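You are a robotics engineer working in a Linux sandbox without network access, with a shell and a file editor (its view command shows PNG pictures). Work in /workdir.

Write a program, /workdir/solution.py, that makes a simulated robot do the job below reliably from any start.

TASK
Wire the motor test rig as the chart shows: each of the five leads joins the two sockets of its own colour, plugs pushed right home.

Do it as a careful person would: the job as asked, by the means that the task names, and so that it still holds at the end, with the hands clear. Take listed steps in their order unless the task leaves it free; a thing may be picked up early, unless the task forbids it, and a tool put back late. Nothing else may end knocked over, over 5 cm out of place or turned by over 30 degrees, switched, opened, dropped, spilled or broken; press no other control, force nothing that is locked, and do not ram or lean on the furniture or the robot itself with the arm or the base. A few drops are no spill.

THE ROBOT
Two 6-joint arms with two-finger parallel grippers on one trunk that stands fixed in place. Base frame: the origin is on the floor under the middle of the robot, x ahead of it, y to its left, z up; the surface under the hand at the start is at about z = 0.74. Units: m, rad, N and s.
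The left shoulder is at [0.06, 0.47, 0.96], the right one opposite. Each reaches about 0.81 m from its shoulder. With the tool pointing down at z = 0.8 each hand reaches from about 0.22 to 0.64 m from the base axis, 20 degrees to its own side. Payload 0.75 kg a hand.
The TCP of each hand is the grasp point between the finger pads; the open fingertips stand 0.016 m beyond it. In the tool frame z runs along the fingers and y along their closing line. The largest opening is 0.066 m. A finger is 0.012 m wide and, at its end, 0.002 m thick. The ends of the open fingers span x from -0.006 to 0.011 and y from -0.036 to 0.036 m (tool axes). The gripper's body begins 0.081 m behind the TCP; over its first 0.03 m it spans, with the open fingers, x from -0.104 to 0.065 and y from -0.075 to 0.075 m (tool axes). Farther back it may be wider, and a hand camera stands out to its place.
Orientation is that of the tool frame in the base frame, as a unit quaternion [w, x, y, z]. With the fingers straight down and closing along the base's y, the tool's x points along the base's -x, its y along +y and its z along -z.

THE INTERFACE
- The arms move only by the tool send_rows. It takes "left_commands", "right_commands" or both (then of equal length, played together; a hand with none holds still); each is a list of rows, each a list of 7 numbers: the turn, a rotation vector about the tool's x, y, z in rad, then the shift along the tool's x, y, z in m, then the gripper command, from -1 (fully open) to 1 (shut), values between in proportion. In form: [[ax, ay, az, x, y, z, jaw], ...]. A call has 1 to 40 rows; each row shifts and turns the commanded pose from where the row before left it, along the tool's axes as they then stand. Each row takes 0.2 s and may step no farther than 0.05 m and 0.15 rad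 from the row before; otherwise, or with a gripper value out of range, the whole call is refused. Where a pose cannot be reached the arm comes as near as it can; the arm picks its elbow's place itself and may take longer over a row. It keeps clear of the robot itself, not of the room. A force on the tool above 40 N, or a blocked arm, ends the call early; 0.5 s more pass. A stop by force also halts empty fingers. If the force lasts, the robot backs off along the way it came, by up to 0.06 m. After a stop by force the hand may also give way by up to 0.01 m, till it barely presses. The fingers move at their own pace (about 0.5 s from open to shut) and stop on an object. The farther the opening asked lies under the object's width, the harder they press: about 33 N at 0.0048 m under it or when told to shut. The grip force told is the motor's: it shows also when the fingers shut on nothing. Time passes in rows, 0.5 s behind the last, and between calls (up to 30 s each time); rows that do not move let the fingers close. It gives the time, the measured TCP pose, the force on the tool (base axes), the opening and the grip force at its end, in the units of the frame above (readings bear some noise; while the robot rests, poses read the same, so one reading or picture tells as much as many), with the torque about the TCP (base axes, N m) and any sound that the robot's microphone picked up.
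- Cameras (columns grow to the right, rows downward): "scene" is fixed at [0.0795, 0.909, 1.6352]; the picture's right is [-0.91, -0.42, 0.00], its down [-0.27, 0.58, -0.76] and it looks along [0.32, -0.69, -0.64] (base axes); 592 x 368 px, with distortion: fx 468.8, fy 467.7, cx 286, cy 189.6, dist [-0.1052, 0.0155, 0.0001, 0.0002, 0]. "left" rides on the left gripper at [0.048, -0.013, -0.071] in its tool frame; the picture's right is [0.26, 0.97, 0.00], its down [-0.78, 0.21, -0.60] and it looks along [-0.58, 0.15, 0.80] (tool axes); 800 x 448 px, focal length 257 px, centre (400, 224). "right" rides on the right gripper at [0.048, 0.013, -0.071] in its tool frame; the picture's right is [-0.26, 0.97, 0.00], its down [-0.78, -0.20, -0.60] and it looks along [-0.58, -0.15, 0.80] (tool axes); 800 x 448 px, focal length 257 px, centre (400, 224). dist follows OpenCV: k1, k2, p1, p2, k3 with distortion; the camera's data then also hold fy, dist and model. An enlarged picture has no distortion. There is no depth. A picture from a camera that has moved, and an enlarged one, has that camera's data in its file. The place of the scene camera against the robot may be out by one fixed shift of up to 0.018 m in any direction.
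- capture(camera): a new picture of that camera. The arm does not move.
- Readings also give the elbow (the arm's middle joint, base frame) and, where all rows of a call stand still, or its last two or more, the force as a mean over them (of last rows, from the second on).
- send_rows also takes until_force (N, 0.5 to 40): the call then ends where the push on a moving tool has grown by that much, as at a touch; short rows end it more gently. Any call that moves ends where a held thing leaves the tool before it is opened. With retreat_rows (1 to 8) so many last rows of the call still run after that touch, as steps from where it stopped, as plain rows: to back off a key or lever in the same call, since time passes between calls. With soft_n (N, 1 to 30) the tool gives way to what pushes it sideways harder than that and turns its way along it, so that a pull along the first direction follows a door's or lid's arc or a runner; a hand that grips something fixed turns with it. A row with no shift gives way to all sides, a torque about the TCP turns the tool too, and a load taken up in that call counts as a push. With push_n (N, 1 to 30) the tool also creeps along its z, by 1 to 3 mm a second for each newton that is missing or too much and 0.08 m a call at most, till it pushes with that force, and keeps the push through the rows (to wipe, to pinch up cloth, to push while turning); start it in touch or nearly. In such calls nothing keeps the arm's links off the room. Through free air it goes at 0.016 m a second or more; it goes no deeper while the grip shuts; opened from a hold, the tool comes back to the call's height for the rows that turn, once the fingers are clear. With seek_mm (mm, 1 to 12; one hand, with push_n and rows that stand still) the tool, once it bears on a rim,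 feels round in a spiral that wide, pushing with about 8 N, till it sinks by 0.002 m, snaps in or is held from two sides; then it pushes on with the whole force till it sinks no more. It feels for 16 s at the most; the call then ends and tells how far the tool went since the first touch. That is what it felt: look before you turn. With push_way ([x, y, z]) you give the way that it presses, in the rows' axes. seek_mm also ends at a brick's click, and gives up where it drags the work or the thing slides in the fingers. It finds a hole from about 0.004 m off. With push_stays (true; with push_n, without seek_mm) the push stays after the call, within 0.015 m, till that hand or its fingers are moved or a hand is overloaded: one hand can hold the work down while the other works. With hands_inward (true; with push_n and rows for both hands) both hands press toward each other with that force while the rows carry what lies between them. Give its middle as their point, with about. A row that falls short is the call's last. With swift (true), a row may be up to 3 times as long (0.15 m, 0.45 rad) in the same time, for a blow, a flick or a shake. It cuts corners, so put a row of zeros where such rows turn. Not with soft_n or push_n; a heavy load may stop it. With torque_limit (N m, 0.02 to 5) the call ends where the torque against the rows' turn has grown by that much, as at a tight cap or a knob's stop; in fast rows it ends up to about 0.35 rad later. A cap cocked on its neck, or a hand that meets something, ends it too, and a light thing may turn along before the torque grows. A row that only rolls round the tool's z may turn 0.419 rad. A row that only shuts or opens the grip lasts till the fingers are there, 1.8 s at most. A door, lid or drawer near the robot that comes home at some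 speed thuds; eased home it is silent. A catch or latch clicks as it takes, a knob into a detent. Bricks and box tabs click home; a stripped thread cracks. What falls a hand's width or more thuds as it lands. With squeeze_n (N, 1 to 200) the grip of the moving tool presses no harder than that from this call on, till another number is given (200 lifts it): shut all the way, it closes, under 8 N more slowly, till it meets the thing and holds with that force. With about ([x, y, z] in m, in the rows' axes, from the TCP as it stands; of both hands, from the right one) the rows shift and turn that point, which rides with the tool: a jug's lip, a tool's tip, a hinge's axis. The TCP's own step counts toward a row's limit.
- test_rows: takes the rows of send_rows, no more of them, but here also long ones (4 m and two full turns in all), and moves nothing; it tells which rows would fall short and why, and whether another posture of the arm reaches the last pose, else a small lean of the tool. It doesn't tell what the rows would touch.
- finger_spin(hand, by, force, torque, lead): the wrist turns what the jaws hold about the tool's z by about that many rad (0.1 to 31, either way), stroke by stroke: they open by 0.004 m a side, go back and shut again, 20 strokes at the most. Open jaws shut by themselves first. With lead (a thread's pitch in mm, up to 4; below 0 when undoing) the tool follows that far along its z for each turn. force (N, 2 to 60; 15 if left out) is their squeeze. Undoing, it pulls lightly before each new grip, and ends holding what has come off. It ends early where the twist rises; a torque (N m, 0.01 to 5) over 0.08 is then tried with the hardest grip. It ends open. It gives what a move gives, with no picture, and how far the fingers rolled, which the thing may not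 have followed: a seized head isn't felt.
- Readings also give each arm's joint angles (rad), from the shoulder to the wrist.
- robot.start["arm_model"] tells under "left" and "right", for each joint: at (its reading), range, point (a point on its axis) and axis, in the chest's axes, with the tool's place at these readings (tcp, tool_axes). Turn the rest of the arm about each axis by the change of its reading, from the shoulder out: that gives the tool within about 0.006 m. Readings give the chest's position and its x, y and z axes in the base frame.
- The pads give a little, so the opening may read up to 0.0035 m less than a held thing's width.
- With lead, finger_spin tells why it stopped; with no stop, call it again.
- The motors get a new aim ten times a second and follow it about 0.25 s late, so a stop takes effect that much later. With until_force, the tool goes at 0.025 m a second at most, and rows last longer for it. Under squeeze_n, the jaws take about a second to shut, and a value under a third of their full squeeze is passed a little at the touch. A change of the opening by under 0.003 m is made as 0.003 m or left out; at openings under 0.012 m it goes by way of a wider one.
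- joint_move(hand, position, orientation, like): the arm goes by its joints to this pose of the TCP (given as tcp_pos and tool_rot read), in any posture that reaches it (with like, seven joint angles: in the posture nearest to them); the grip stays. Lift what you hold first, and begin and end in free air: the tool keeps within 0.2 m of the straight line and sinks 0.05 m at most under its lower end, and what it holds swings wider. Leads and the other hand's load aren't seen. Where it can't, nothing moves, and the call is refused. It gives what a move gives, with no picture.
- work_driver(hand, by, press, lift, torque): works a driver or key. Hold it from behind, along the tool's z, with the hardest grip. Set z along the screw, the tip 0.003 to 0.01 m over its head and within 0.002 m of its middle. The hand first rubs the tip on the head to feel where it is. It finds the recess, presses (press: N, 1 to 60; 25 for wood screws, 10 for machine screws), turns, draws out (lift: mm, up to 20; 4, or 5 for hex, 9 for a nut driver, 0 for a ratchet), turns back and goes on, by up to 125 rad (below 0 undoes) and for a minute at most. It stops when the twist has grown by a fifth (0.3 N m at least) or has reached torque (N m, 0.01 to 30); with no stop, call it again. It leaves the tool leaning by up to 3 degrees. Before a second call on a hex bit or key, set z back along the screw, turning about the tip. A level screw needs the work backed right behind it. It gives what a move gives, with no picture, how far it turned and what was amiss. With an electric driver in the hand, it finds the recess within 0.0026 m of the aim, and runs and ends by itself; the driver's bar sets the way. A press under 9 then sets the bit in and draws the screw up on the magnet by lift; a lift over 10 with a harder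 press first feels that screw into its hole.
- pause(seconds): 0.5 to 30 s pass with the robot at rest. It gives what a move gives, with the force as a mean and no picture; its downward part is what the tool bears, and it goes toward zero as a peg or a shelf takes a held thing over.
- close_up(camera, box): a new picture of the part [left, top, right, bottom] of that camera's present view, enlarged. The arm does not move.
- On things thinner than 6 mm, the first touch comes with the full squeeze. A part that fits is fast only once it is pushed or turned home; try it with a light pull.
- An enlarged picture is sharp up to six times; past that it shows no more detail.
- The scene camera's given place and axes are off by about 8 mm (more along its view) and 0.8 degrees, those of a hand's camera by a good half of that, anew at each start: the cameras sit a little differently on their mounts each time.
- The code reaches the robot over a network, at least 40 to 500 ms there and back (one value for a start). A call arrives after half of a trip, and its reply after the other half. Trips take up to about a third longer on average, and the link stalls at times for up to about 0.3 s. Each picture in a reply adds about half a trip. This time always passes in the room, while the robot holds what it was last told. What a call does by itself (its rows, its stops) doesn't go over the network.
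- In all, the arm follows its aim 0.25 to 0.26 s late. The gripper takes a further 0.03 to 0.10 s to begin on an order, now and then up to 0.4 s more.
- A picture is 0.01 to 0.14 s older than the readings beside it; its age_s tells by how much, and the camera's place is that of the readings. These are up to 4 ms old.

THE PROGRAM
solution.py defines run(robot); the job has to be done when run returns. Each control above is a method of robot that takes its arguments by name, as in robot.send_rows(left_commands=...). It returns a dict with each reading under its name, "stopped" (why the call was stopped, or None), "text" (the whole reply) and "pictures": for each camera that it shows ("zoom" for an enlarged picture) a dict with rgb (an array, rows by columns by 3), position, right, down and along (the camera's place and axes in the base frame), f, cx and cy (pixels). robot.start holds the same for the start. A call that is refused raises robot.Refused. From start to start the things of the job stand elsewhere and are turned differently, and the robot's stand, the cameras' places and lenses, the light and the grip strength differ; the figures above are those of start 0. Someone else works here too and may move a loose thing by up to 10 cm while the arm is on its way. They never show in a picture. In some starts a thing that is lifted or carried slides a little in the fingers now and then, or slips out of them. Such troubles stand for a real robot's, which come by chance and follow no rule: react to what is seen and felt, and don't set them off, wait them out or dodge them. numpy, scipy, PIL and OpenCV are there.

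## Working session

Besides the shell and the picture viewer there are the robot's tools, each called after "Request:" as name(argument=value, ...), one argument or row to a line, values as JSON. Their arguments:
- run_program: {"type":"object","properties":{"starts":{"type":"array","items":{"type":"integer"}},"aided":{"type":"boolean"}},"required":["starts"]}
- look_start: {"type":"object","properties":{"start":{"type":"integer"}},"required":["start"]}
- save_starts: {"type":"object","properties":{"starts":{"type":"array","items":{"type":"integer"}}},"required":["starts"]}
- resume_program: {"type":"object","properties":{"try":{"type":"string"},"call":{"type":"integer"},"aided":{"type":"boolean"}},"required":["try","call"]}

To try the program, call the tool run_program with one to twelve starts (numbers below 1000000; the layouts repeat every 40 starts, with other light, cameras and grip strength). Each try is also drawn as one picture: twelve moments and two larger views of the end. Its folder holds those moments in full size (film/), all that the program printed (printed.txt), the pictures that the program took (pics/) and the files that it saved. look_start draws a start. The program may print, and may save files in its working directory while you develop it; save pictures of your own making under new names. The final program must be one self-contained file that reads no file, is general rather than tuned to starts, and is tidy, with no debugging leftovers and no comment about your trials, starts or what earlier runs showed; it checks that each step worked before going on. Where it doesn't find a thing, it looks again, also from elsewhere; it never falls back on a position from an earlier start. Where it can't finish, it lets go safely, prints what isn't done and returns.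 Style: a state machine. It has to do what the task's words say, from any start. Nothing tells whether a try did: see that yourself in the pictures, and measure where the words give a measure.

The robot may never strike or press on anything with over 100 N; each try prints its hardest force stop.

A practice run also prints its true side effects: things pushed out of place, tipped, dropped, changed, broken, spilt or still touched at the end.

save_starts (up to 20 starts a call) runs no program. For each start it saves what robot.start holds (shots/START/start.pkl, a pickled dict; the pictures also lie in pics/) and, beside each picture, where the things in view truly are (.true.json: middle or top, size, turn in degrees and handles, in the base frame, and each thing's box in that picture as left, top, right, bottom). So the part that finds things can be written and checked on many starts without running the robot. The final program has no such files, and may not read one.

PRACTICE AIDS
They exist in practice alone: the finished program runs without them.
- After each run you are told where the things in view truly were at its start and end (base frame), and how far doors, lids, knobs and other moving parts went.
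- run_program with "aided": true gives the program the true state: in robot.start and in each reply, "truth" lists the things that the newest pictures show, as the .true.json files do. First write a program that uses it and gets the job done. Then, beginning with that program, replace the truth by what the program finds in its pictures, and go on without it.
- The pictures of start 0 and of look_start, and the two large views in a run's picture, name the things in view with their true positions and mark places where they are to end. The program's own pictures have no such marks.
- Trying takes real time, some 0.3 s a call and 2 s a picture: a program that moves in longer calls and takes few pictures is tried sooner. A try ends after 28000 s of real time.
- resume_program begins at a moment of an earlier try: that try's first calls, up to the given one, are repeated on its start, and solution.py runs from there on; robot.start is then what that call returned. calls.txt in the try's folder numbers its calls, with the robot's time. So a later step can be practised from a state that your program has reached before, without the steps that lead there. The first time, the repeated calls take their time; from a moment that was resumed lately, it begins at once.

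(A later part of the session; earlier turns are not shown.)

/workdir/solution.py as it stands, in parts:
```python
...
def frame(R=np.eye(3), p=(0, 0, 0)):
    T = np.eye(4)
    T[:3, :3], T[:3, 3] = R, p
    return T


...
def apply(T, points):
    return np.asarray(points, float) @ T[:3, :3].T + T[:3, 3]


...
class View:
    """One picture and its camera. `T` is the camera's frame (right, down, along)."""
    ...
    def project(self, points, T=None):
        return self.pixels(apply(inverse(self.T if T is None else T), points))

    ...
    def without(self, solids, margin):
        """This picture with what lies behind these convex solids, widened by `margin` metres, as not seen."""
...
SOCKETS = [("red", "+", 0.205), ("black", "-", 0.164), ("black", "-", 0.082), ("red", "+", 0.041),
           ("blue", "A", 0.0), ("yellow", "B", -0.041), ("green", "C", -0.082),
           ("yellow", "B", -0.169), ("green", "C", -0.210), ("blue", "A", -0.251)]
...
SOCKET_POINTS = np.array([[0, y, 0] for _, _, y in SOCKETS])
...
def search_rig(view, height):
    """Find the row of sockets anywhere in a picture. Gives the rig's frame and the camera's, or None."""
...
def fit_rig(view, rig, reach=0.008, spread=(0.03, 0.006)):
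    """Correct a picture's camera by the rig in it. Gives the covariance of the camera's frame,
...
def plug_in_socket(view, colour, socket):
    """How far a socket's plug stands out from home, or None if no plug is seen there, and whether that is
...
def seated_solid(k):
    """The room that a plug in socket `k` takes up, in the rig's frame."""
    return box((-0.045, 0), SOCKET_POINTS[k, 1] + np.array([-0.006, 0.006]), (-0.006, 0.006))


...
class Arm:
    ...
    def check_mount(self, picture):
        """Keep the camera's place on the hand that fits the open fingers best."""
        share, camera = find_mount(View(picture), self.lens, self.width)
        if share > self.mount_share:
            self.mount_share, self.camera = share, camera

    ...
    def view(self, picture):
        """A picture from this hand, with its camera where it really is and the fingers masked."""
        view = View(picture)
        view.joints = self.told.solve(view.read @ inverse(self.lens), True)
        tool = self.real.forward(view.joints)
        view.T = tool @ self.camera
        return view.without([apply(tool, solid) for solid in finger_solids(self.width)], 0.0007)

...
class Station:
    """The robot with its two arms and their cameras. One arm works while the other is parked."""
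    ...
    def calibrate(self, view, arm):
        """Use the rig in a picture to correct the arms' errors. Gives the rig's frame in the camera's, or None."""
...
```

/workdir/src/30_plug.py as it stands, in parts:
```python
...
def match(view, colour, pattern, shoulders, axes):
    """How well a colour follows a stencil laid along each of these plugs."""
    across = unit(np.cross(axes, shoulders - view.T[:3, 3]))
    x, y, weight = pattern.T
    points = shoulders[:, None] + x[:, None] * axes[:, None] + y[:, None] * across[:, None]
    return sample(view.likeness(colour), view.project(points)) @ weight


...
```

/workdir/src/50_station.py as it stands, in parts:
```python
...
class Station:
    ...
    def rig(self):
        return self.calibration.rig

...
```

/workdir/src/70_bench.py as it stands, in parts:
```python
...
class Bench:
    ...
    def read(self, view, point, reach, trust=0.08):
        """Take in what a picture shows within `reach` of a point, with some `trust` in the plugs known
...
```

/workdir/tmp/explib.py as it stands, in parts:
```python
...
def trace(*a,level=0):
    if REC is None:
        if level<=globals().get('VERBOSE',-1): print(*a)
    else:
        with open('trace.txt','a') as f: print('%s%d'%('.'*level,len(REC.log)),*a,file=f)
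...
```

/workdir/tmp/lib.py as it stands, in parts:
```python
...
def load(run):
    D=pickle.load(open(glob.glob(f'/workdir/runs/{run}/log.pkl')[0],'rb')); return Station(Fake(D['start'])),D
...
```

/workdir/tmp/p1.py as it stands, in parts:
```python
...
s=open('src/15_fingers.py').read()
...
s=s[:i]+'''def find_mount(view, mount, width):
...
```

View /workdir/runs/024_start30/film.png

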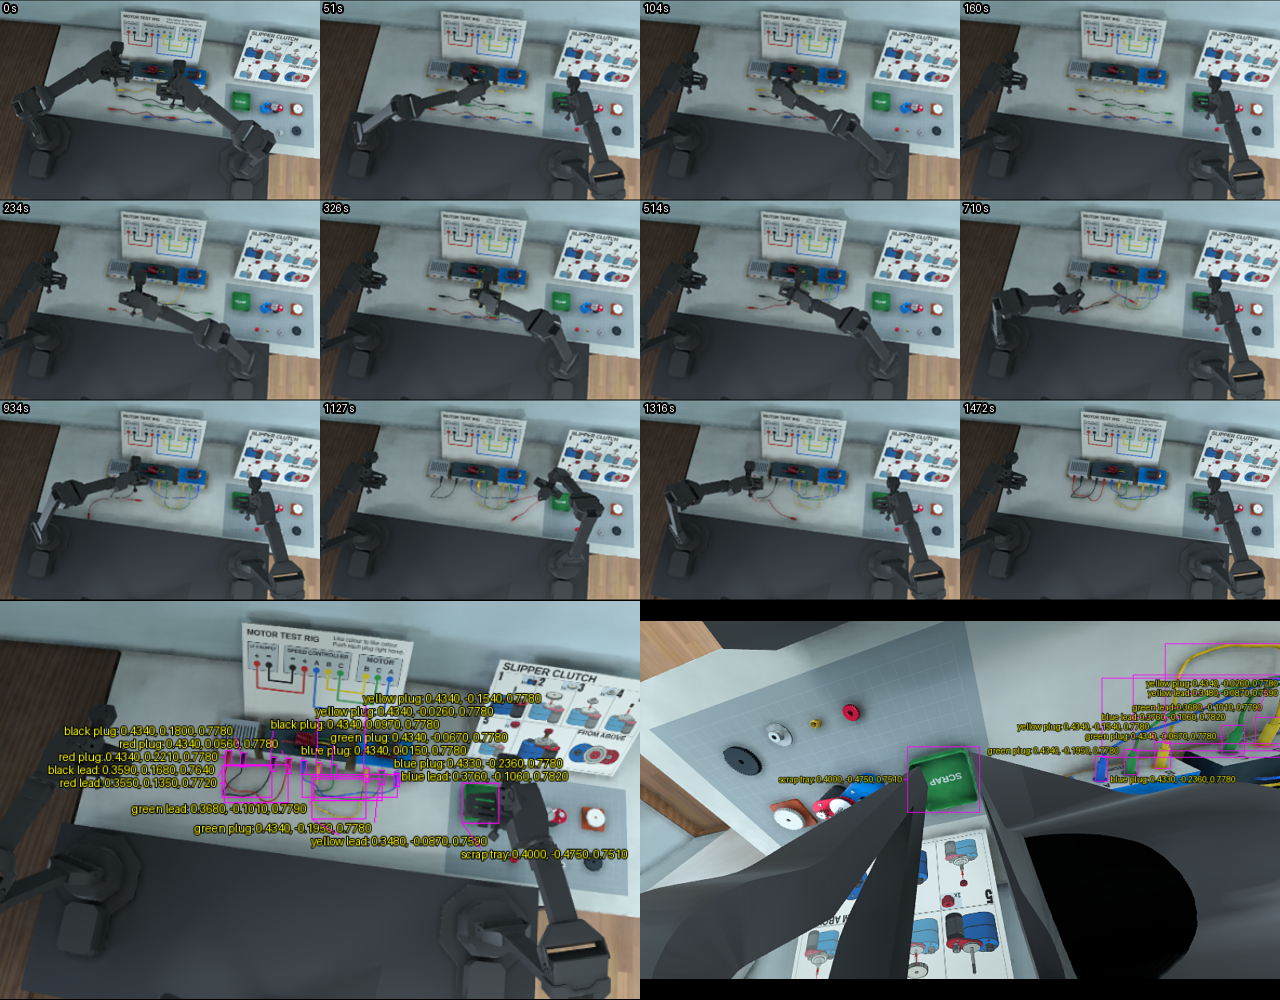

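```bash
cd /workdir && for s in 30 31 32 33 34 35 36 37 38 39; do echo "== $s"; cat runs/024_start$s/printed.txt; done; ls runs/024_start30; ls runs/024_start30/film; ls runs/024_start30/pics | wc -l; grep -n -i -E "block|left the tool|stopp" runs/024_start3*/calls.txt | cut -c1-260; cat tmp/pv.py
```

```text
== 30
lay_down: stopped in row 17 (right hand): the arm was blocked; the commanded pose is now the measured one
== 31
carry: stopped in row 12 (right hand): the held thing left the tool; the commanded pose is now the measured one
== 32
== 33
== 34
== 35
== 36
== 37
== 38
carry: stopped in row 12 (right hand): the held thing left the tool; the commanded pose is now the measured one
== 39
calls.txt
film
film.png
pics
printed.txt
solution.py
00_0s.png
01_51s.png
02_104s.png
03_160s.png
04_234s.png
05_326s.png
06_514s.png
07_710s.png
08_934s.png
09_1127s.png
10_1316s.png
11_1472s.png
334
exec(open('/workdir/tmp/lib.py').read())
# pv.py RUN cols scale idx...   (idx: the last picture taken before that call number)
st,D=load(sys.argv[1]); P=[i for i,c in enumerate(D['log']) if c['reply'].get('pictures')]
sel=[max(p for p in P if p<=int(a)) for a in sys.argv[4:]]
if not sel: print(P)
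else: mont([(255*(picture(D,i)['rgb'][::-1,::-1,::-1]/255.)**0.75).astype(np.uint8) for i in sel],'/workdir/tmp/o.png',int(sys.argv[2]),float(sys.argv[3]),sel)
```

```bash
cd /workdir && head -5 runs/024_start30/calls.txt | cut -c1-300; echo ...; grep -n joint_move runs/024_start30/calls.txt | cut -c1-300; ls runs/024_start30/pics | tail -50 | tr '\n' ' '; echo; sed -n 520,620p runs/024_start30/calls.txt | cut -c1-220
```

```text
1 4.2 s send_rows
2 7.7 s send_rows
3 8.2 s capture
4 16.4 s send_rows
5 16.9 s capture
...
540:540 1243.7 s joint_move
681_left.json 681_left.png 682_zoom.json 682_zoom.png 697_left.json 697_left.png 698_zoom.json 698_zoom.png 700_zoom.json 700_zoom.png 702_left.json 702_left.png 703_zoom.json 703_zoom.png 705_left.json 705_left.png 706_zoom.json 706_zoom.png 708_left.json 708_left.png 709_zoom.json 709_zoom.png 711_left.json 711_left.png 712_zoom.json 712_zoom.png 714_left.json 714_left.png 715_zoom.json 715_zoom.png 717_left.json 717_left.png 718_zoom.json 718_zoom.png 721_right.json 721_right.png 722_zoom.json 722_zoom.png 725_right.json 725_right.png 726_zoom.json 726_zoom.png 728_right.json 728_right.png 729_zoom.json 729_zoom.png 731_right.json 731_right.png 732_zoom.json 732_zoom.png 
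520 1198.5 s send_rows
521 1200.5 s send_rows
522 1205.9 s send_rows
523 1206.4 s close_up
524 1213.6 s send_rows
525 1215.3 s send_rows
526 1215.7 s close_up
527 1217.5 s send_rows
528 1218.9 s send_rows
529 1220.4 s send_rows
530 1221.7 s send_rows
531 1223.7 s send_rows
532 1225.9 s send_rows
533 1231.0 s send_rows
534 1232.4 s send_rows
535 1233.8 s send_rows
536 1235.2 s send_rows
537 1236.6 s send_rows
538 1238.6 s send_rows
539 1241.4 s send_rows
540 1243.7 s joint_move
541 1248.7 s send_rows
542 1249.2 s close_up
543 1254.5 s send_rows
544 1256.2 s send_rows
545 1256.6 s close_up
546 1258.3 s send_rows
547 1259.7 s send_rows
548 1261.1 s send_rows
549 1262.5 s send_rows
550 1264.5 s send_rows
551 1266.5 s send_rows
552 1271.3 s send_rows
553 1273.5 s send_rows
554 1274.8 s send_rows
555 1276.6 s send_rows
556 1277.1 s capture
557 1277.9 s close_up
558 1279.8 s send_rows
559 1281.2 s send_rows
560 1282.6 s send_rows
561 1284.0 s send_rows
562 1285.4 s send_rows
563 1286.8 s send_rows
564 1288.2 s send_rows
565 1289.5 s send_rows
566 1291.0 s send_rows
567 1293.0 s send_rows
568 1295.0 s send_rows
569 1296.4 s send_rows
570 1298.2 s send_rows
571 1298.6 s capture
572 1299.4 s close_up
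573 1301.3 s send_rows
574 1302.7 s send_rows
575 1304.0 s send_rows
576 1305.4 s send_rows
577 1306.8 s send_rows
578 1308.1 s send_rows
579 1309.5 s send_rows
580 1310.9 s send_rows
581 1312.3 s send_rows
582 1314.3 s send_rows
583 1316.3 s send_rows
584 1317.7 s send_rows
585 1319.5 s send_rows
586 1320.0 s capture
587 1320.8 s close_up
588 1322.7 s send_rows
589 1324.0 s send_rows
590 1325.4 s send_rows
591 1327.0 s send_rows
592 1328.3 s send_rows
593 1329.7 s send_rows
594 1331.1 s send_rows
595 1332.5 s send_rows
596 1333.9 s send_rows
597 1335.3 s send_rows
598 1336.7 s send_rows
599 1338.1 s send_rows
600 1340.5 s send_rows
601 1343.1 s send_rows
602 1343.6 s capture
603 1344.3 s close_up
604 1348.8 s send_rows
605 1349.3 s close_up
606 1352.6 s send_rows
607 1353.0 s close_up
608 1355.7 s send_rows
609 1356.2 s close_up
610 1359.5 s send_rows
611 1359.9 s close_up
612 1366.0 s send_rows
613 1367.5 s send_rows
614 1368.0 s close_up
615 1369.7 s send_rows
616 1371.2 s send_rows
617 1372.6 s send_rows
618 1374.0 s send_rows
619 1375.9 s send_rows
620 1377.9 s send_rows
```

View /workdir/runs/024_start30/film/09_1127s.png

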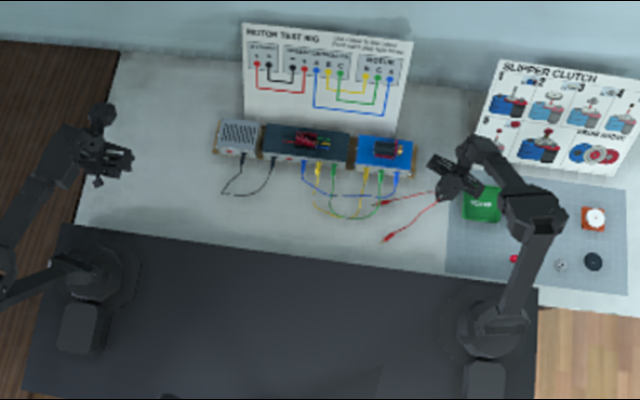

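```bash
cd /workdir && cat > tmp/mz.py <<'EOF'
import sys,glob,os,cv2,numpy as np,json
def mont(files,out,cols,scale):
    ims=[]
    for f in files:
        im=cv2.imread(f); im=(255*(im/255.)**0.8).astype(np.uint8)
        im=cv2.resize(im,(int(800*scale),int(448*scale)),interpolation=cv2.INTER_AREA)
        cv2.putText(im,f.split('/')[-3][-7:]+' '+os.path.basename(f)[:-4],(3,14),0,0.45,(255,0,255),1)
        ims.append(im)
    while len(ims)%cols: ims.append(0*ims[0])
    cv2.imwrite(out,np.vstack([np.hstack(ims[i:i+cols]) for i in range(0,len(ims),cols)]))
EOF
python3 - <<'EOF'
exec(open('/workdir/tmp/mz.py').read())
d='/workdir/runs/024_start30/'
calls=[l.split() for l in open(d+'calls.txt')]
pc=[(int(c[0]),float(c[1]),c[3]) for c in calls if c[3] in('capture','close_up')]
fs=sorted(glob.glob(d+'pics/*.png'))
print(len(pc),len(fs),len(calls),[os.path.basename(f) for f in fs[:6]])
fs=[f for f in fs if not os.path.basename(f).startswith('000')]
sel=[f for f,c in zip(fs,pc) if 500<=c[0]<=546]
for f,c in zip(fs,pc):
    if 500<=c[0]<=546:
        j=json.load(open(f[:-4]+'.json')); print(c,os.path.basename(f),np.round(j['position'],3))
mont(sel,'/workdir/tmp/o.png',3,0.55)
z=[f for f in fs if 'zoom' in f][-10:]
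mont(z,'/workdir/tmp/o2.png',4,0.45)
EOF
```

```text
164 167 676 ['000_left.png', '000_right.png', '000_scene.png', '004_left.png', '007_left.png', '011_left.png']
(501, 1154.7, 'close_up') 553_zoom.png [ 0.391 -0.318  0.969]
(503, 1158.6, 'close_up') 555_zoom.png [ 0.293 -0.143  0.972]
(505, 1163.4, 'close_up') 557_zoom.png [ 0.23  -0.225  0.975]
(507, 1166.8, 'close_up') 559_zoom.png [ 0.288 -0.289  0.97 ]
(509, 1171.0, 'close_up') 561_zoom.png [ 0.348 -0.254  0.971]
(523, 1206.4, 'close_up') 576_zoom.png [0.194 0.044 1.076]
(526, 1215.7, 'close_up') 579_zoom.png [ 0.355 -0.275  0.849]
(542, 1249.2, 'close_up') 595_zoom.png [0.268 0.02  1.087]
(545, 1256.6, 'close_up') 599_zoom.png [ 0.332 -0.077  0.856]
```

View /workdir/tmp/o.png

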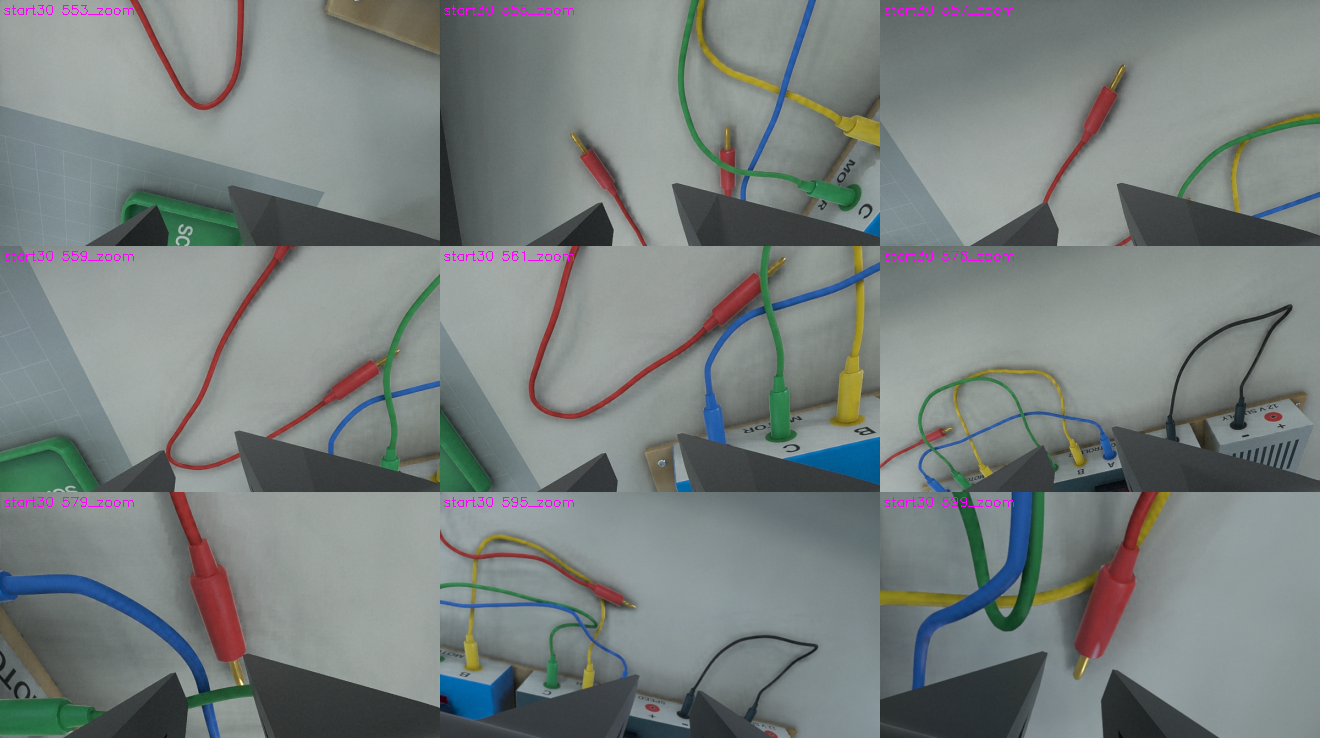

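View /workdir/tmp/o2.png

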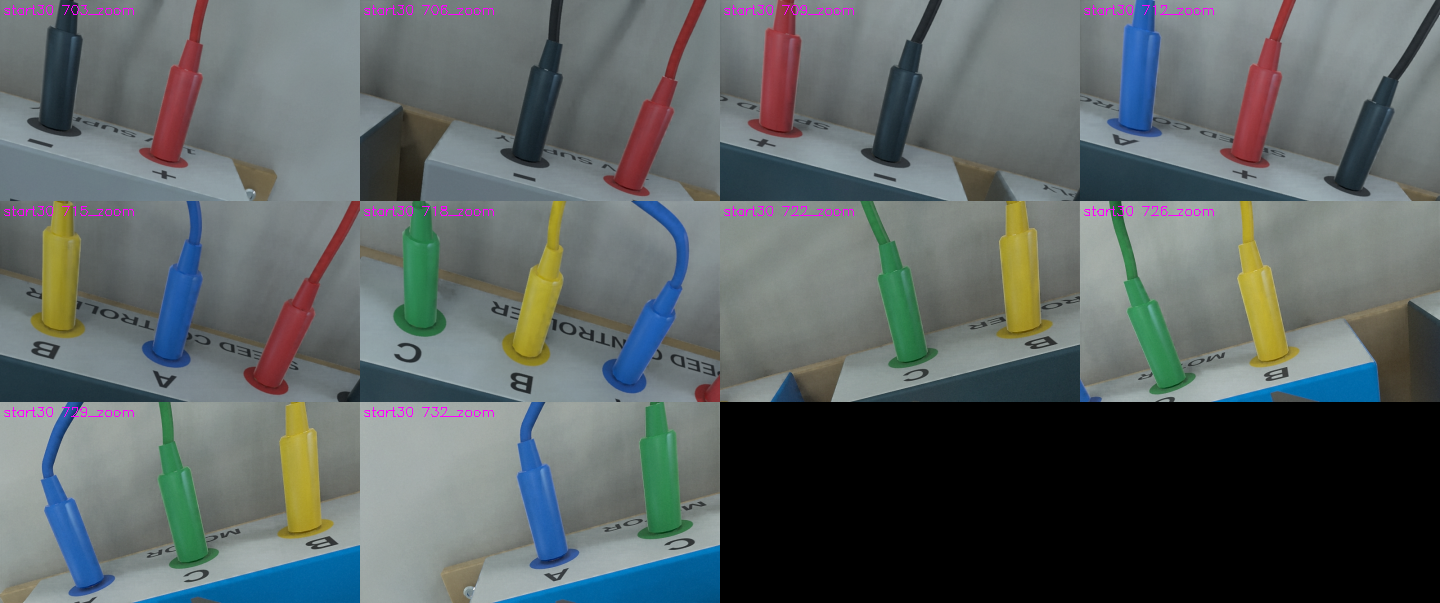

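```bash
cd /workdir && grep -n "trace" src/80_job.py | cut -c1-200 | tail -12; grep -h -E "judge|inspect| out" runs/023_start*/printed.txt | head -20; cat tmp/lib.py | head -60; python3 - <<'EOF'
import cv2,numpy as np
d='/workdir/runs/024_start30/pics/'
a=cv2.imread(d+'732_zoom.png'); print(a.shape)
c=cv2.resize(a[230:420,350:800],None,fx=2.6,fy=2.6,interpolation=cv2.INTER_CUBIC)
cv2.imwrite('/workdir/tmp/o.png',c)
EOF
```

```text
248:            trace("gone")
252:            trace("buried")
263:        trace("  grip", round(back * 1000), self.plug.crowding.round(2), "off", mm(off), "w", arm.width)
305:            trace("lay", mm(middle_of(place)[:2]), round(heading_of(place) / DEG))
355:        trace("  line", tell_held(before, self.held), round(share, 2), "roll", round(self.roll / DEG), "tip", mm(self.tip()))
377:            trace("   tip", mm(self.tip()), level=1)
379:                trace("  in", mm(self.tip()))
381:        trace("  MISS", mm(self.tip()))
396:                trace("   bear", len(sways), mm(self.tip()), round(np.linalg.norm(arm.force)), level=1)
404:        trace("  push", station.heard or "NO SNAP", mm(self.tip()))
456:        trace("press", self.k)
508:        trace("END", sorted(self.station.seated), "picks", self.picks, "troubles", self.troubles)
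import glob,sys,pickle,os,time
import numpy as np
for _f in sorted(glob.glob(os.environ.get('SRC','/workdir/src')+'/*.py'))+['/workdir/tmp/explib.py']:
    exec(compile(open(_f).read(),_f,'exec'),globals())
sys.path.insert(0,'/workdir/tmp')
from mont import mont
class Fake:
    def __init__(s,start): s.start=start
def load(run):
    D=pickle.load(open(glob.glob(f'/workdir/runs/{run}/log.pkl')[0],'rb')); return Station(Fake(D['start'])),D
def picture(D,i):
    p=dict(list(D['log'][i]['reply']['pictures'].values())[0])
    if p['rgb'].ndim<3: p['rgb']=cv2.imdecode(p['rgb'],1)
    return p
def logview(st,D,i):
    c=D['log'][i]; a=st.arms[c['args']['camera']]
    r=[k['reply'] for k in D['log'][:i] if 'left_tcp_pos' in k['reply']][-1]
    for b in st.arms.values(): b.take(r)
    if c.get('x') is not None:
        st.calibration=Calibration(st.arms,np.eye(4)); st.calibration.x=c['x']; st.calibration.covariance=c['cov']; st.seated=set(c['seated'])
        for h,e in zip(HANDS,c['x'][4:].reshape(2,-1)): st.arms[h].real=st.arms[h].told.altered(np.r_[e,np.zeros(6)][:18])
    return a.view(picture(D,i)),a
def show(v,pts=(),mask=True):
    im=(np.clip(v.rgb,0,1)**0.7*255).astype(np.uint8)[:,:,::-1].copy()
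    if mask: cv2.drawContours(im,cv2.findContours((v.free<.5).astype(np.uint8),cv2.RETR_LIST,cv2.CHAIN_APPROX_NONE)[0],-1,(255,0,255),1)
    for uv,c in pts:
        for p in np.reshape(uv,(-1,2)):
            if np.all(np.abs(p)<5000): cv2.circle(im,(int(round(p[0]*16)),int(round(p[1]*16))),12,c,-1,cv2.LINE_AA,4)
    return im[::-1,::-1].copy()

def states(run):
    """call index -> (state name, last take line)"""
    out={}; 
    for l in open(f'/workdir/runs/{run}/trace.txt'):
        w=l.split()
        if len(w)==2 and w[0][0]=='.' and w[1].isupper(): out[int(w[0][1:])]=w[1]
    return out
def replay(run,upto=10**9):
    """yield (i,state,st,arm,view,truth) for each enlarged picture, with the calibration made anew"""
    st,D=load(run); S=states(run); state=None; st.D=D
    for i,c in enumerate(D['log'][:upto]):
        state=S.get(i,state)
        if 'left_tcp_pos' in c['reply']:
            for b in st.arms.values(): b.take(c['reply'])
        if c['name'] not in ('capture','close_up'): continue
        a=st.arms[c['args']['camera']]; st.seated=set(c['seated']); v=a.view(picture(D,i))
        if c['name']=='capture': st.seen=st.calibrate(v,a); st.ok=getattr(st,'ok',[])+[st.seen is not None]
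        else: yield i,state,st,a,v,c['reply'].get('truth') or []
def true_rig(D):
    P=[]
    for c in D['log']:
        P+=[(t['name'].split()[0],t['centre']) for t in c['reply'].get('truth') or [] if t['name'].endswith('plug') and abs(t['centre'][2]-0.778)<0.0006]
    x=np.median([p[0] for c,p in P]); ys=np.arange(-0.15,0.16,0.0005)
    m=[sum(min(0.003,min(abs(p[1]-y-s[2]) for s in SOCKETS if s[0]==c)) for c,p in P[::5]) for y in ys]
    return frame(p=[x+0.011,ys[np.argmin(m)],0.778])
(448, 800, 3)
```

View /workdir/tmp/o.png

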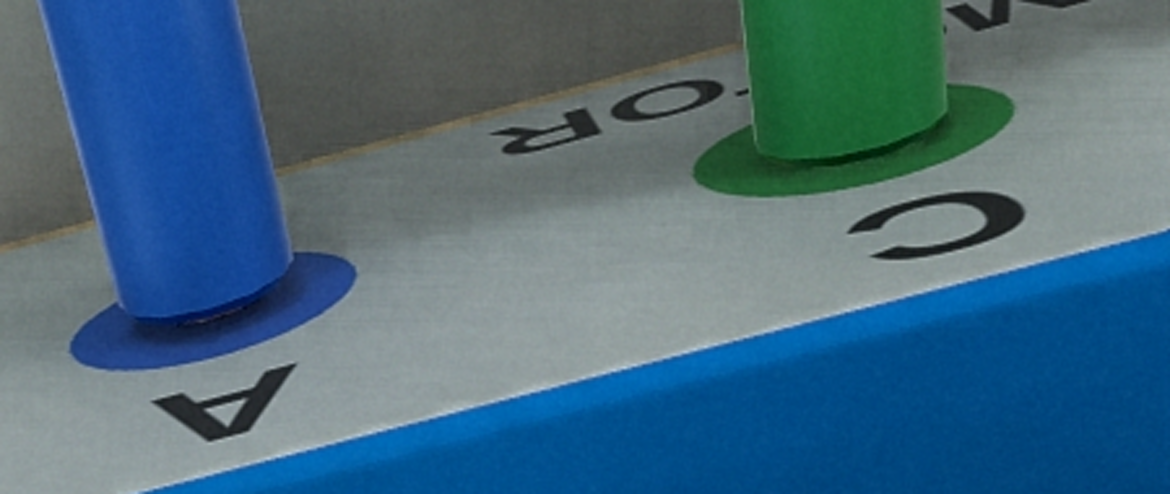

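```bash
cd /workdir && cat > tmp/gaps.py <<'EOF'
import sys,glob,os,json,cv2,numpy as np
sys.path.insert(0,'/workdir')
from solution import *
from multiprocessing import Pool
def pic(f):
    j=json.load(open(f[:-4]+'.json')); j['rgb']=cv2.imread(f)[:,:,::-1]
    if 'f' not in j: j['f']=j.get('fx')
    return j
def one(d):
    fs=sorted(glob.glob(d+'/pics/*.png'),key=lambda f:int(os.path.basename(f).split('_')[0]))
    res={}
    pairs=[(a,b) for a,b in zip(fs,fs[1:]) if 'zoom' in b and 'zoom' not in a][-14:]
    for a,b in pairs:
        v=View(pic(a)); found=search_rig(v,0.778)
        if not found: continue
        rig,v.T=found
        v2=v.without([apply(rig,seated_solid(k)) for k in range(10)],0.001)
        dark=cv2.morphologyEx((v.rgb.max(2)<0.3).astype(np.uint8),cv2.MORPH_OPEN,np.ones((25,25)))
        v2.free*=1-cv2.dilate(dark,np.ones((5,5)))
        if fit_rig(v2,rig,0.004,(0.05,0.02)) is None: continue
        z=View(pic(b)); z.T=v2.T
        p=z.without([apply(rig,seated_solid(k)) for k in range(10)],0.001); fit_rig(p,rig,0,(0.001,0.002)); z.T=p.T
        uv=z.project(apply(rig,SOCKET_POINTS-0.02*X)); k=int(np.linalg.norm(uv-[400,224],axis=1).argmin())
        out,clear=plug_in_socket(z,SOCKETS[k][0],rig@frame(p=SOCKET_POINTS[k]))
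        res[k]=None if out is None else round(out*1000,2)
    return d[-8:],[res.get(k) for k in range(10)]
if __name__=='__main__':
    with Pool(4) as P:
        for r in P.map(one,sorted(glob.glob('/workdir/runs/'+sys.argv[1]))): print(r[0],[None if x is None else float(x) for x in r[1]])
EOF
cat runs/024_start30/pics/732_zoom.json | head -30 | tr -d '\n '; echo; python3 tmp/gaps.py '024_start*'; grep -n "trace" src/50_station.py | cut -c1-200
```

```text
{"position":[0.3947,-0.2319,0.944],"right":[0.3214,0.9468,0.0173],"down":[0.7848,-0.2765,0.5548],"along":[0.53,-0.1646,-0.8319],"f":895.2,"cx":394.6,"cy":646.8,"age_s":0.019}
_start30 [None, None, None, None, None, None, None, None, None, None]
_start31 [None, None, None, None, None, None, None, None, None, None]
_start32 [None, None, None, None, None, None, None, None, None, None]
_start33 [None, None, None, None, None, None, None, None, None, None]
_start34 [None, None, None, None, None, None, None, None, None, None]
_start35 [None, None, None, None, None, None, None, None, None, None]
_start36 [None, None, None, None, None, None, None, None, None, None]
_start37 [None, None, None, None, None, None, None, None, None, None]
_start38 [None, None, None, None, None, None, None, None, None, None]
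_start39 [None, None, None, None, None, None, None, None, None, None]
142:        trace("sight", seen is not None and mm(difference(self.rig, arm.pose @ arm.camera @ seen)))
187:        trace("survey", sum(good), len(good), self.calibration.x[:4], mm(self.calibration.x[4 + 18 * HANDS.index(arm.hand):][:18]))
```

Request:
save_starts(
  starts=[30,31,32,33,34,35,36,37,38,39],
)

```text
shots/30: start.pkl, pics/000_scene.true.json, pics/000_right.true.json, pics/000_left.true.json
shots/31: start.pkl, pics/000_scene.true.json, pics/000_right.true.json, pics/000_left.true.json
shots/32: start.pkl, pics/000_scene.true.json, pics/000_right.true.json, pics/000_left.true.json
shots/33: start.pkl, pics/000_scene.true.json, pics/000_right.true.json, pics/000_left.true.json
shots/34: start.pkl, pics/000_scene.true.json, pics/000_right.true.json, pics/000_left.true.json
shots/35: start.pkl, pics/000_scene.true.json, pics/000_right.true.json, pics/000_left.true.json
shots/36: start.pkl, pics/000_scene.true.json, pics/000_right.true.json, pics/000_left.true.json
shots/37: start.pkl, pics/000_scene.true.json, pics/000_right.true.json, pics/000_left.true.json
shots/38: start.pkl, pics/000_scene.true.json, pics/000_right.true.json, pics/000_left.true.json
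shots/39: start.pkl, pics/000_scene.true.json, pics/000_right.true.json, pics/000_left.true.json
```

```bash
cd /workdir && cat > tmp/gaps.py <<'EOF'
import sys,glob,os,json,cv2,pickle,numpy as np
sys.path.insert(0,'/workdir')
from solution import *
from multiprocessing import Pool
class Fake:
    def __init__(s,start): s.start=start
def pic(f):
    j=json.load(open(f[:-4]+'.json')); j['rgb']=cv2.imread(f)[:,:,::-1]
    return j
def one(d):
    st=Station(Fake(pickle.load(open('/workdir/shots/%s/start.pkl'%d.split('start')[-1],'rb'))))
    fs=sorted(glob.glob(d+'/pics/*.png'),key=lambda f:int(os.path.basename(f).split('_')[0]))[3:]
    first=next(i for i,f in enumerate(fs) if 'zoom' in f)
    whole=[i for i,f in enumerate(fs) if 'zoom' not in f]; res={}
    for i in whole:
        arm=st.arms['left' if 'left' in os.path.basename(fs[i]) else 'right']
        last=i in whole[-13:]
        arm.width=0.066 if i<first else 0.0205
        if i<first: arm.check_mount(pic(fs[i]))
        elif not last: continue
        st.seated=list(range(10)) if last else []
        v=arm.view(pic(fs[i])); seen=st.calibrate(v,arm)
        if not last or seen is None: continue
        z=arm.view(pic(fs[i+1])); rig=z.T@seen
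        p=z.without([apply(rig,seated_solid(k)) for k in range(10)],0.001); fit_rig(p,rig,0,(0.001,0.002)); z.T=p.T
        uv=z.project(apply(rig,SOCKET_POINTS-0.02*X)); k=int(np.linalg.norm(uv-[400,224],axis=1).argmin())
        out,clear=plug_in_socket(z,SOCKETS[k][0],rig@frame(p=SOCKET_POINTS[k]))
        res[k]=None if out is None else round(out*1000,1)
    return d[-8:],[res.get(k) for k in range(10)]
if __name__=='__main__':
    with Pool(4) as P:
        for r in P.map(one,sorted(glob.glob('/workdir/runs/'+sys.argv[1]))): print(r[0],[None if x is None else float(x) for x in r[1]])
EOF
python3 tmp/gaps.py '024_start*'
```

```text
_start30 [-0.1, -0.1, -0.2, -0.2, 0.6, 0.7, 0.1, 0.4, 0.1, 1.0]
_start31 [-0.2, 0.0, 0.1, 0.3, 0.6, 0.4, 0.4, 0.3, 0.1, -0.1]
_start32 [-0.1, 0.0, 0.2, 0.4, 0.2, 0.3, 0.1, 0.3, 0.0, 0.0]
_start33 [-0.2, -0.2, -0.2, 0.2, 0.7, 0.5, 0.4, 0.2, 0.1, 0.1]
_start34 [-0.1, -0.1, 0.0, 0.4, 0.6, 0.4, 0.5, 0.3, 0.0, -0.1]
_start35 [-0.2, -0.2, 0.0, 0.2, 0.4, 0.3, 0.2, 0.3, 0.1, 0.0]
_start36 [-0.1, -0.2, -0.1, 0.2, 0.4, 0.5, 0.3, 0.3, 0.1, -0.0]
_start37 [-0.1, -0.2, -0.1, 0.0, 0.1, 0.5, 0.1, 0.4, 0.1, -0.0]
_start38 [-0.1, -0.2, -0.2, 0.0, 0.2, 0.4, 0.6, 0.3, 0.2, 0.1]
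_start39 [-0.1, -0.3, -0.3, 0.3, 0.4, 0.5, 0.3, 0.3, 0.0, -0.0]
```

```bash
cd /workdir && cat tmp/dev.py | head -90; grep -h -i -E "inspect|out " runs/023_start57/trace.txt | head -24
```

```text
def run(robot):
    global REC
    cv2.setNumThreads(1); t=time.time()
    REC=Rec(robot); job=Job(REC); REC.st=job.station
    try: job.run()
    finally:
        REC.save(); print('seated',len(job.station.seated),'picks',job.picks,'troubles',job.troubles,'real %.0f cpu %.0f'%(time.time()-t,time.process_time()))
```

```bash
cd /workdir && cat tmp/build.sh; ls runs/023_start57; grep -v "^\.[0-9]* [A-Z_]*$" runs/023_start57/trace.txt | sed -n 30,60p | cut -c1-170; grep -n "trace" src/*.py | grep -v 80_job | cut -c1-170
```

```text
#!/bin/bash
# usage: build.sh [experiment.py]
cd /workdir
if [ -n "$1" ]; then cat $(ls src/[0-8]*.py) tmp/explib.py $1 > solution.py; else cat src/*.py > solution.py; fi
python3 -c "import ast;ast.parse(open('/workdir/solution.py').read())" && wc -l solution.py
calls.txt
film
film.png
log.pkl
pics
printed.txt
solution.py
trace.txt
.51   saw black 435.6 96.0 88 1.02
.51   saw red 362.8 -228.5 -92 1.06
.51   saw red 379.3 99.0 87 0.78
.51   saw yellow 527.5 -61.7 77 1.02
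.51   saw green 398.0 -28.8 89 1.05
.51   saw blue 327.8 -262.8 -90 0.35
51 layers
51 take yellow 527.5 -61.7 77 -> 5 right 17 -16  [0. 0. 0. 0.]
.54   saw yellow 527.1 -63.5 77 1.18
59   grip 19 [0. 0. 0. 0.] off -1.7 1.7 -3.1 w 0.0101
64 sight -0.1 -0.3 -1.8 -0.1 -0.1 0.0
.65    merit 0.89
65   line held 1.5 0.2 0.3 pitch -1 0.94 roll 8 tip -17.7 0.1 -0.3
.69    tip -0.3 1.1 0.5
.70    tip 2.8 0.2 0.1
.71    tip 4.2 0.0 0.2
71   in 4.2 0.0 0.2
.72    bear 1 7.3 0.0 0.4 15
.73    bear 1 10.0 0.2 0.4 23
.74    bear 1 11.3 0.3 0.4 29
.75    bear 1 15.3 -0.3 1.4 25
77   push snap 15.6 0.2 0.6
80 sight -1.6 1.4 -2.0 -0.2 -0.2 0.0
81 socket 0.98 0.94 0.6 0
.83   saw black 435.7 95.7 88 1.02
.83   saw black 424.3 -233.3 -91 0.9
.83   saw red 362.9 -229.2 -92 1.07
.83   saw red 379.3 98.7 87 0.77
.83   saw yellow 420.8 -221.4 -125 0.36
.83   saw yellow 426.6 -196.7 -112 0.33
.83   saw green 398.1 -29.0 89 1.05
src/30_plug.py:179:    trace("   merit", round(best[0], 2), level=1)
src/30_plug.py:194:    trace("socket", round(merits.max(), 2), round(share, 2), mm([out]), round(turns[merits.argmax()] / DEG))
src/50_station.py:142:        trace("sight", seen is not None and mm(difference(self.rig, arm.pose @ arm.camera @ seen)))
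src/50_station.py:187:        trace("survey", sum(good), len(good), self.calibration.x[:4], mm(self.calibration.x[4 + 18 * HANDS.index(arm.hand):][:18]))
src/60_plan.py:157:        trace("  fetch cost", round(best[0], 1), "least", round(min([c[0] for c in choices] + [NEVER]), 1), len(choices))
src/70_bench.py:68:                trace("  saw", colour, mm(middle_of(plug)[:2]), round(heading_of(plug) / DEG), round(merit, 2), level=1)
src/70_bench.py:93:        trace("layers", *sorted(upper[:3] + "/" + lower[:3] for lower, upper in self.layers))
```

```bash
cd /workdir && python3 - <<'EOF'
import glob,re,pickle,numpy as np,collections
rows=[]
for d in sorted(glob.glob('runs/02[0-3]_start*')):
    L=[l.split() for l in open(d+'/trace.txt')]
    state=None;ev=[]
    for w in L:
        if len(w)==2 and w[0][0]=='.' and w[1].isupper(): state=w[1]
        if len(w)>2 and w[1]=='socket': ev.append((int(w[0]),state,float(w[2]),float(w[3]),float(w[4])))
        if len(w)>2 and w[1]=='press': ev.append((int(w[0]),'PRESS',0,0,0))
    for i,e in enumerate(ev):
        if e[1]!='PRESS' and e[3]>0.7: rows.append((d[5:],)+e)
    s=[f"{e[0]}:{e[1][:3]}:{e[4]}" if e[1]!='PRESS' else 'P' for e in ev if e[1]=='PRESS' or (e[4]>0.75 and e[3]>0.7)]
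    if s: print(d[5:],' '.join(s))
for st in set(r[2] for r in rows):
    o=np.array([r[5] for r in rows if r[2]==st]); print(st,len(o),np.percentile(o,[1,5,25,50,75,90,95,98,99]).round(2),[(t,int((o>t).sum())) for t in (0.65,0.75,0.85,0.95,1.15)])
EOF
```

```text
020_start18 188:REL:1.0 527:REL:0.8 545:CHE:1.1 P 621:CHE:1.1
020_start22 373:REL:0.8
020_start24 135:REL:0.9 307:REL:1.1 512:CHE:0.8
020_start29 217:REL:0.9 331:REL:1.0 718:CHE:1.7 P 739:REL:1.0 743:CHE:1.0 775:CHE:1.0
020_start44 460:REL:0.8 728:CHE:0.9 752:CHE:1.7 P 774:REL:1.2 935:REL:0.8 941:CHE:1.1 950:CHE:0.9
020_start49 145:REL:6.7 P
020_start50 536:REL:1.3 P
020_start55 118:REL:0.8
020_start56 91:REL:0.8 244:REL:0.8 591:CHE:0.8 600:CHE:0.8 725:CHE:0.8 865:CHE:0.8
020_start61 305:REL:1.1 420:REL:0.8 526:CHE:0.8
020_start67 637:REL:1.0
021_start29 395:REL:0.9 507:REL:1.0 606:CHE:0.8
021_start47 211:REL:0.8 254:REL:2.6 P 275:REL:1.0
021_start56 88:REL:0.8
021_start58 234:REL:0.9
021_start60 312:REL:1.2 P
021_start66 1985:CHE:0.9
021_start89 124:REL:0.8 346:REL:0.8
021_start95 444:REL:4.5 P
022_start106 171:REL:1.8 P 668:REL:0.8
022_start107 208:REL:0.9 711:CHE:2.4 P
022_start40 89:REL:0.9
022_start42 434:REL:1.0 528:REL:1.1 543:CHE:1.4 P
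022_start43 331:REL:0.8
022_start45 124:REL:0.9 454:CHE:0.8
022_start53 426:REL:0.9 463:REL:1.1 535:CHE:1.0 623:CHE:0.8 627:CHE:1.0
022_start54 87:REL:0.9 121:REL:0.8
023_start147 151:REL:1.0
023_start57 118:REL:1.1 P 139:REL:1.3 P 160:REL:0.8 193:REL:0.8 519:REL:0.8
023_start63 190:REL:1.3 P 497:REL:0.8
023_start65 419:REL:1.4 P 441:REL:0.9
023_start68 250:REL:0.8 494:REL:0.8
023_start82 410:REL:0.9 466:REL:0.9
CHECK 554 [-0.4 -0.2 -0.1  0.1  0.4  0.6  0.7  0.9  1.1] [(0.65, 42), (0.75, 23), (0.85, 14), (0.95, 11), (1.15, 4)]
RELEASE 492 [-0.2  -0.1   0.2   0.4   0.6   0.8   0.9   1.12  1.31] [(0.65, 92), (0.75, 56), (0.85, 35), (0.95, 23), (1.15, 10)]
```

```bash
cd /workdir && cat > tmp/tout.py <<'EOF'
import glob,re,pickle,numpy as np,collections,sys
from multiprocessing import Pool
def one(d):
    D=pickle.load(open(d+'/log.pkl','rb')); last={}
    for c in D['log']:
        for t in c['reply'].get('truth') or []:
            if t['name'].endswith('plug') and abs(t['centre'][2]-0.778)<0.0015:
                last[(t['name'],round(t['centre'][1]/0.01))]=t['centre']
    ex=D['log'][-2]['reply'].get('truth')
    P=np.array(list(last.values())); x0=min((0.434,0.484,0.534),key=lambda x:abs(x-np.median(P[:,0])))
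    # newest reading per socket
    res={}
    for c in D['log']:
        for t in c['reply'].get('truth') or []:
            if t['name'].endswith('plug') and abs(t['centre'][2]-0.778)<0.0015 and abs(t['centre'][0]-x0)<0.005:
                key=next((k for k in res if abs(k-t['centre'][1])<0.01),t['centre'][1]); res[key]=round((x0-t['centre'][0])*1000,2)
    return d[5:],[res[k] for k in sorted(res)[::-1]]
with Pool(4) as P: R=P.map(one,sorted(glob.glob('runs/02[0-3]_start*')))
allv=np.concatenate([r[1] for r in R]); print(collections.Counter(allv.tolist()))
for d,v in R:
    if max(v)>0.4: print(d,v)
EOF
python3 tmp/tout.py
```

```text
Counter({0.0: 467, 1.0: 9})
020_start18 [0.0, 0.0, 0.0, 0.0, 1.0, 0.0, 0.0, 0.0, 0.0, 0.0]
020_start44 [1.0, 0.0, 0.0, 1.0, 0.0, 0.0, 0.0, 0.0, 0.0, 0.0]
020_start56 [0.0, 1.0, 0.0, 0.0, 0.0, 0.0, 0.0, 0.0, 0.0, 0.0]
021_start66 [0.0, 0.0, 0.0, 0.0, 0.0, 1.0]
022_start42 [1.0, 0.0, 0.0, 0.0, 0.0, 0.0, 0.0, 0.0, 0.0, 0.0]
022_start53 [0.0, 0.0, 0.0, 0.0, 0.0, 0.0, 1.0, 0.0, 0.0, 0.0]
022_start66 [0.0, 1.0, 1.0, 0.0, 0.0, 0.0, 0.0, 0.0, 0.0, 0.0]
```

```bash
cd /workdir && cat > tmp/tser.py <<'EOF'
import glob,re,pickle,numpy as np,collections,sys
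for d,ks in (('020_start18',[4]),('020_start44',[0,3]),('020_start56',[1]),('022_start42',[0]),('022_start53',[6]),('022_start66',[1,2])):
    D=pickle.load(open('runs/'+d+'/log.pkl','rb')); S={}
    pts=[(i,t) for i,c in enumerate(D['log']) for t in c['reply'].get('truth') or [] if t['name'].endswith('plug') and abs(t['centre'][2]-0.778)<0.0015]
    x0=min((0.434,0.484,0.534),key=lambda x:abs(x-np.median([t['centre'][0] for i,t in pts])))
    for i,t in pts:
        if abs(t['centre'][0]-x0)<0.008:
            key=next((k for k in S if abs(k-t['centre'][1])<0.01),t['centre'][1]); S.setdefault(key,[]).append((i,round((x0-t['centre'][0])*1000),t['centre'][1]))
    keys=sorted(S)[::-1]
    ev=[l.strip() for l in open('runs/'+d+'/trace.txt') if re.match(r'\d+ +(press|push|take|pinch)',l)]
    for k in ks:
        s=S[keys[k]]; ch=[s[0]]+[b for a,b in zip(s,s[1:]) if a[1:]!=b[1:]]
        print(d,k,ch[:14])
    print('    ',' | '.join((e.split()[0]+' '+e.split()[1]+' '+(e.split('->')[1].split()[0] if '->' in e else e.split()[2])) for e in ev if 'push' not in e))
EOF
python3 tmp/tser.py
```

```text
020_start18 4 [(179, 7, -0.035), (180, 5, -0.035), (181, 0, -0.035), (185, 0, -0.034), (236, 0, -0.035), (349, 0, -0.037), (350, 0, -0.036), (351, 0, -0.037), (355, 0, -0.036), (357, 0, -0.037), (361, 0, -0.036), (363, 0, -0.037), (367, 0, -0.036), (369, 0, -0.037)]
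     55 take 7 | 89 take 6 | 125 take 0 | 157 take 4 | 193 take 8 | 227 take 5 | 260 take 1 | 278 take 1 | 332 pinch right | 340 take 9 | 395 take 9 | 454 pinch right | 460 take 2 | 494 take 3 | 566 press 9
020_start44 0 [(344, 7, 0.271), (345, 5, 0.271), (346, 4, 0.271), (347, 0, 0.271), (610, 0, 0.27), (631, 1, 0.266), (633, 1, 0.27), (849, 1, 0.271)]
020_start44 3 [(219, 7, 0.107), (220, 5, 0.107), (221, 0, 0.107), (223, 0, 0.106), (849, 1, 0.106)]
     57 take 5 | 93 take 8 | 127 take 2 | 160 take 6 | 196 take 3 | 248 pinch left | 284 pinch left | 290 take 1 | 323 take 0 | 372 pinch left | 393 pinch right | 419 pinch right | 426 take 7 | 476 pinch left | 496 take 4 | 559 pinch left | 577 pinch left | 595 pinch left | 601 take 9 | 631 pinch left | 681 pinch left | 687 take 9 | 752 press 6 | 805 pinch right | 827 pinch right | 849 pinch right | 870 pinch right | 890 pinch right | 902 take 4
020_start56 1 [(163, 6, 0.23), (164, 4, 0.23), (165, 0, 0.23), (168, 0, 0.229), (260, 0, 0.23), (686, 7, 0.23), (687, 6, 0.23), (689, 0, 0.23), (785, 0, 0.232), (787, 0, 0.231), (789, 1, 0.229), (803, 1, 0.23), (821, 1, 0.229)]
     58 take 5 | 109 take 6 | 142 take 1 | 176 take 0 | 214 take 7 | 259 pinch left | 268 take 8 | 302 take 2 | 349 take 3 | 388 take 4 | 435 pinch left | 453 pinch left | 473 pinch left | 491 pinch left | 515 pinch left | 521 take 9 | 539 take 9 | 630 pinch left | 654 pinch left | 660 take 1 | 785 pinch left | 805 pinch left | 811 take 2
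022_start42 0 [(298, 7, 0.221), (299, 5, 0.221), (300, 0, 0.221), (358, 0, 0.22), (361, 1, 0.22)]
     57 take 8 | 90 take 6 | 123 take 1 | 173 pinch right | 196 pinch left | 206 take 2 | 254 pinch left | 275 take 0 | 309 take 3 | 358 pinch left | 369 take 9 | 401 take 4 | 454 pinch right | 464 take 7 | 496 take 5 | 543 press 3
022_start53 6 [(183, 6, -0.067), (184, 5, -0.067), (185, 0, -0.067), (317, 1, -0.069), (318, 1, -0.067)]
     57 take 1 | 89 take 2 | 125 take 8 | 160 take 6 | 211 pinch left | 232 take 0 | 266 take 3 | 317 pinch right | 339 pinch left | 355 take 5 | 394 take 7 | 432 take 9 | 478 take 4 | 562 take 8
022_start66 1 [(515, 7, 0.13), (516, 5, 0.13), (518, 4, 0.13), (519, 0, 0.13), (547, 1, 0.13)]
022_start66 2 [(483, 6, 0.047), (484, 4, 0.047), (485, 0, 0.047), (544, 0, 0.049), (546, 1, 0.05), (547, 1, 0.047)]
     120 pinch right | 128 take 7 | 162 take 5 | 198 take 8 | 231 take 6 | 291 pinch left | 302 take 9 | 335 take 4 | 385 pinch left | 405 pinch left | 431 pinch left | 455 pinch left | 461 take 2 | 494 take 1 | 544 pinch left | 571 pinch right | 598 take 0 | 631 take 3
```

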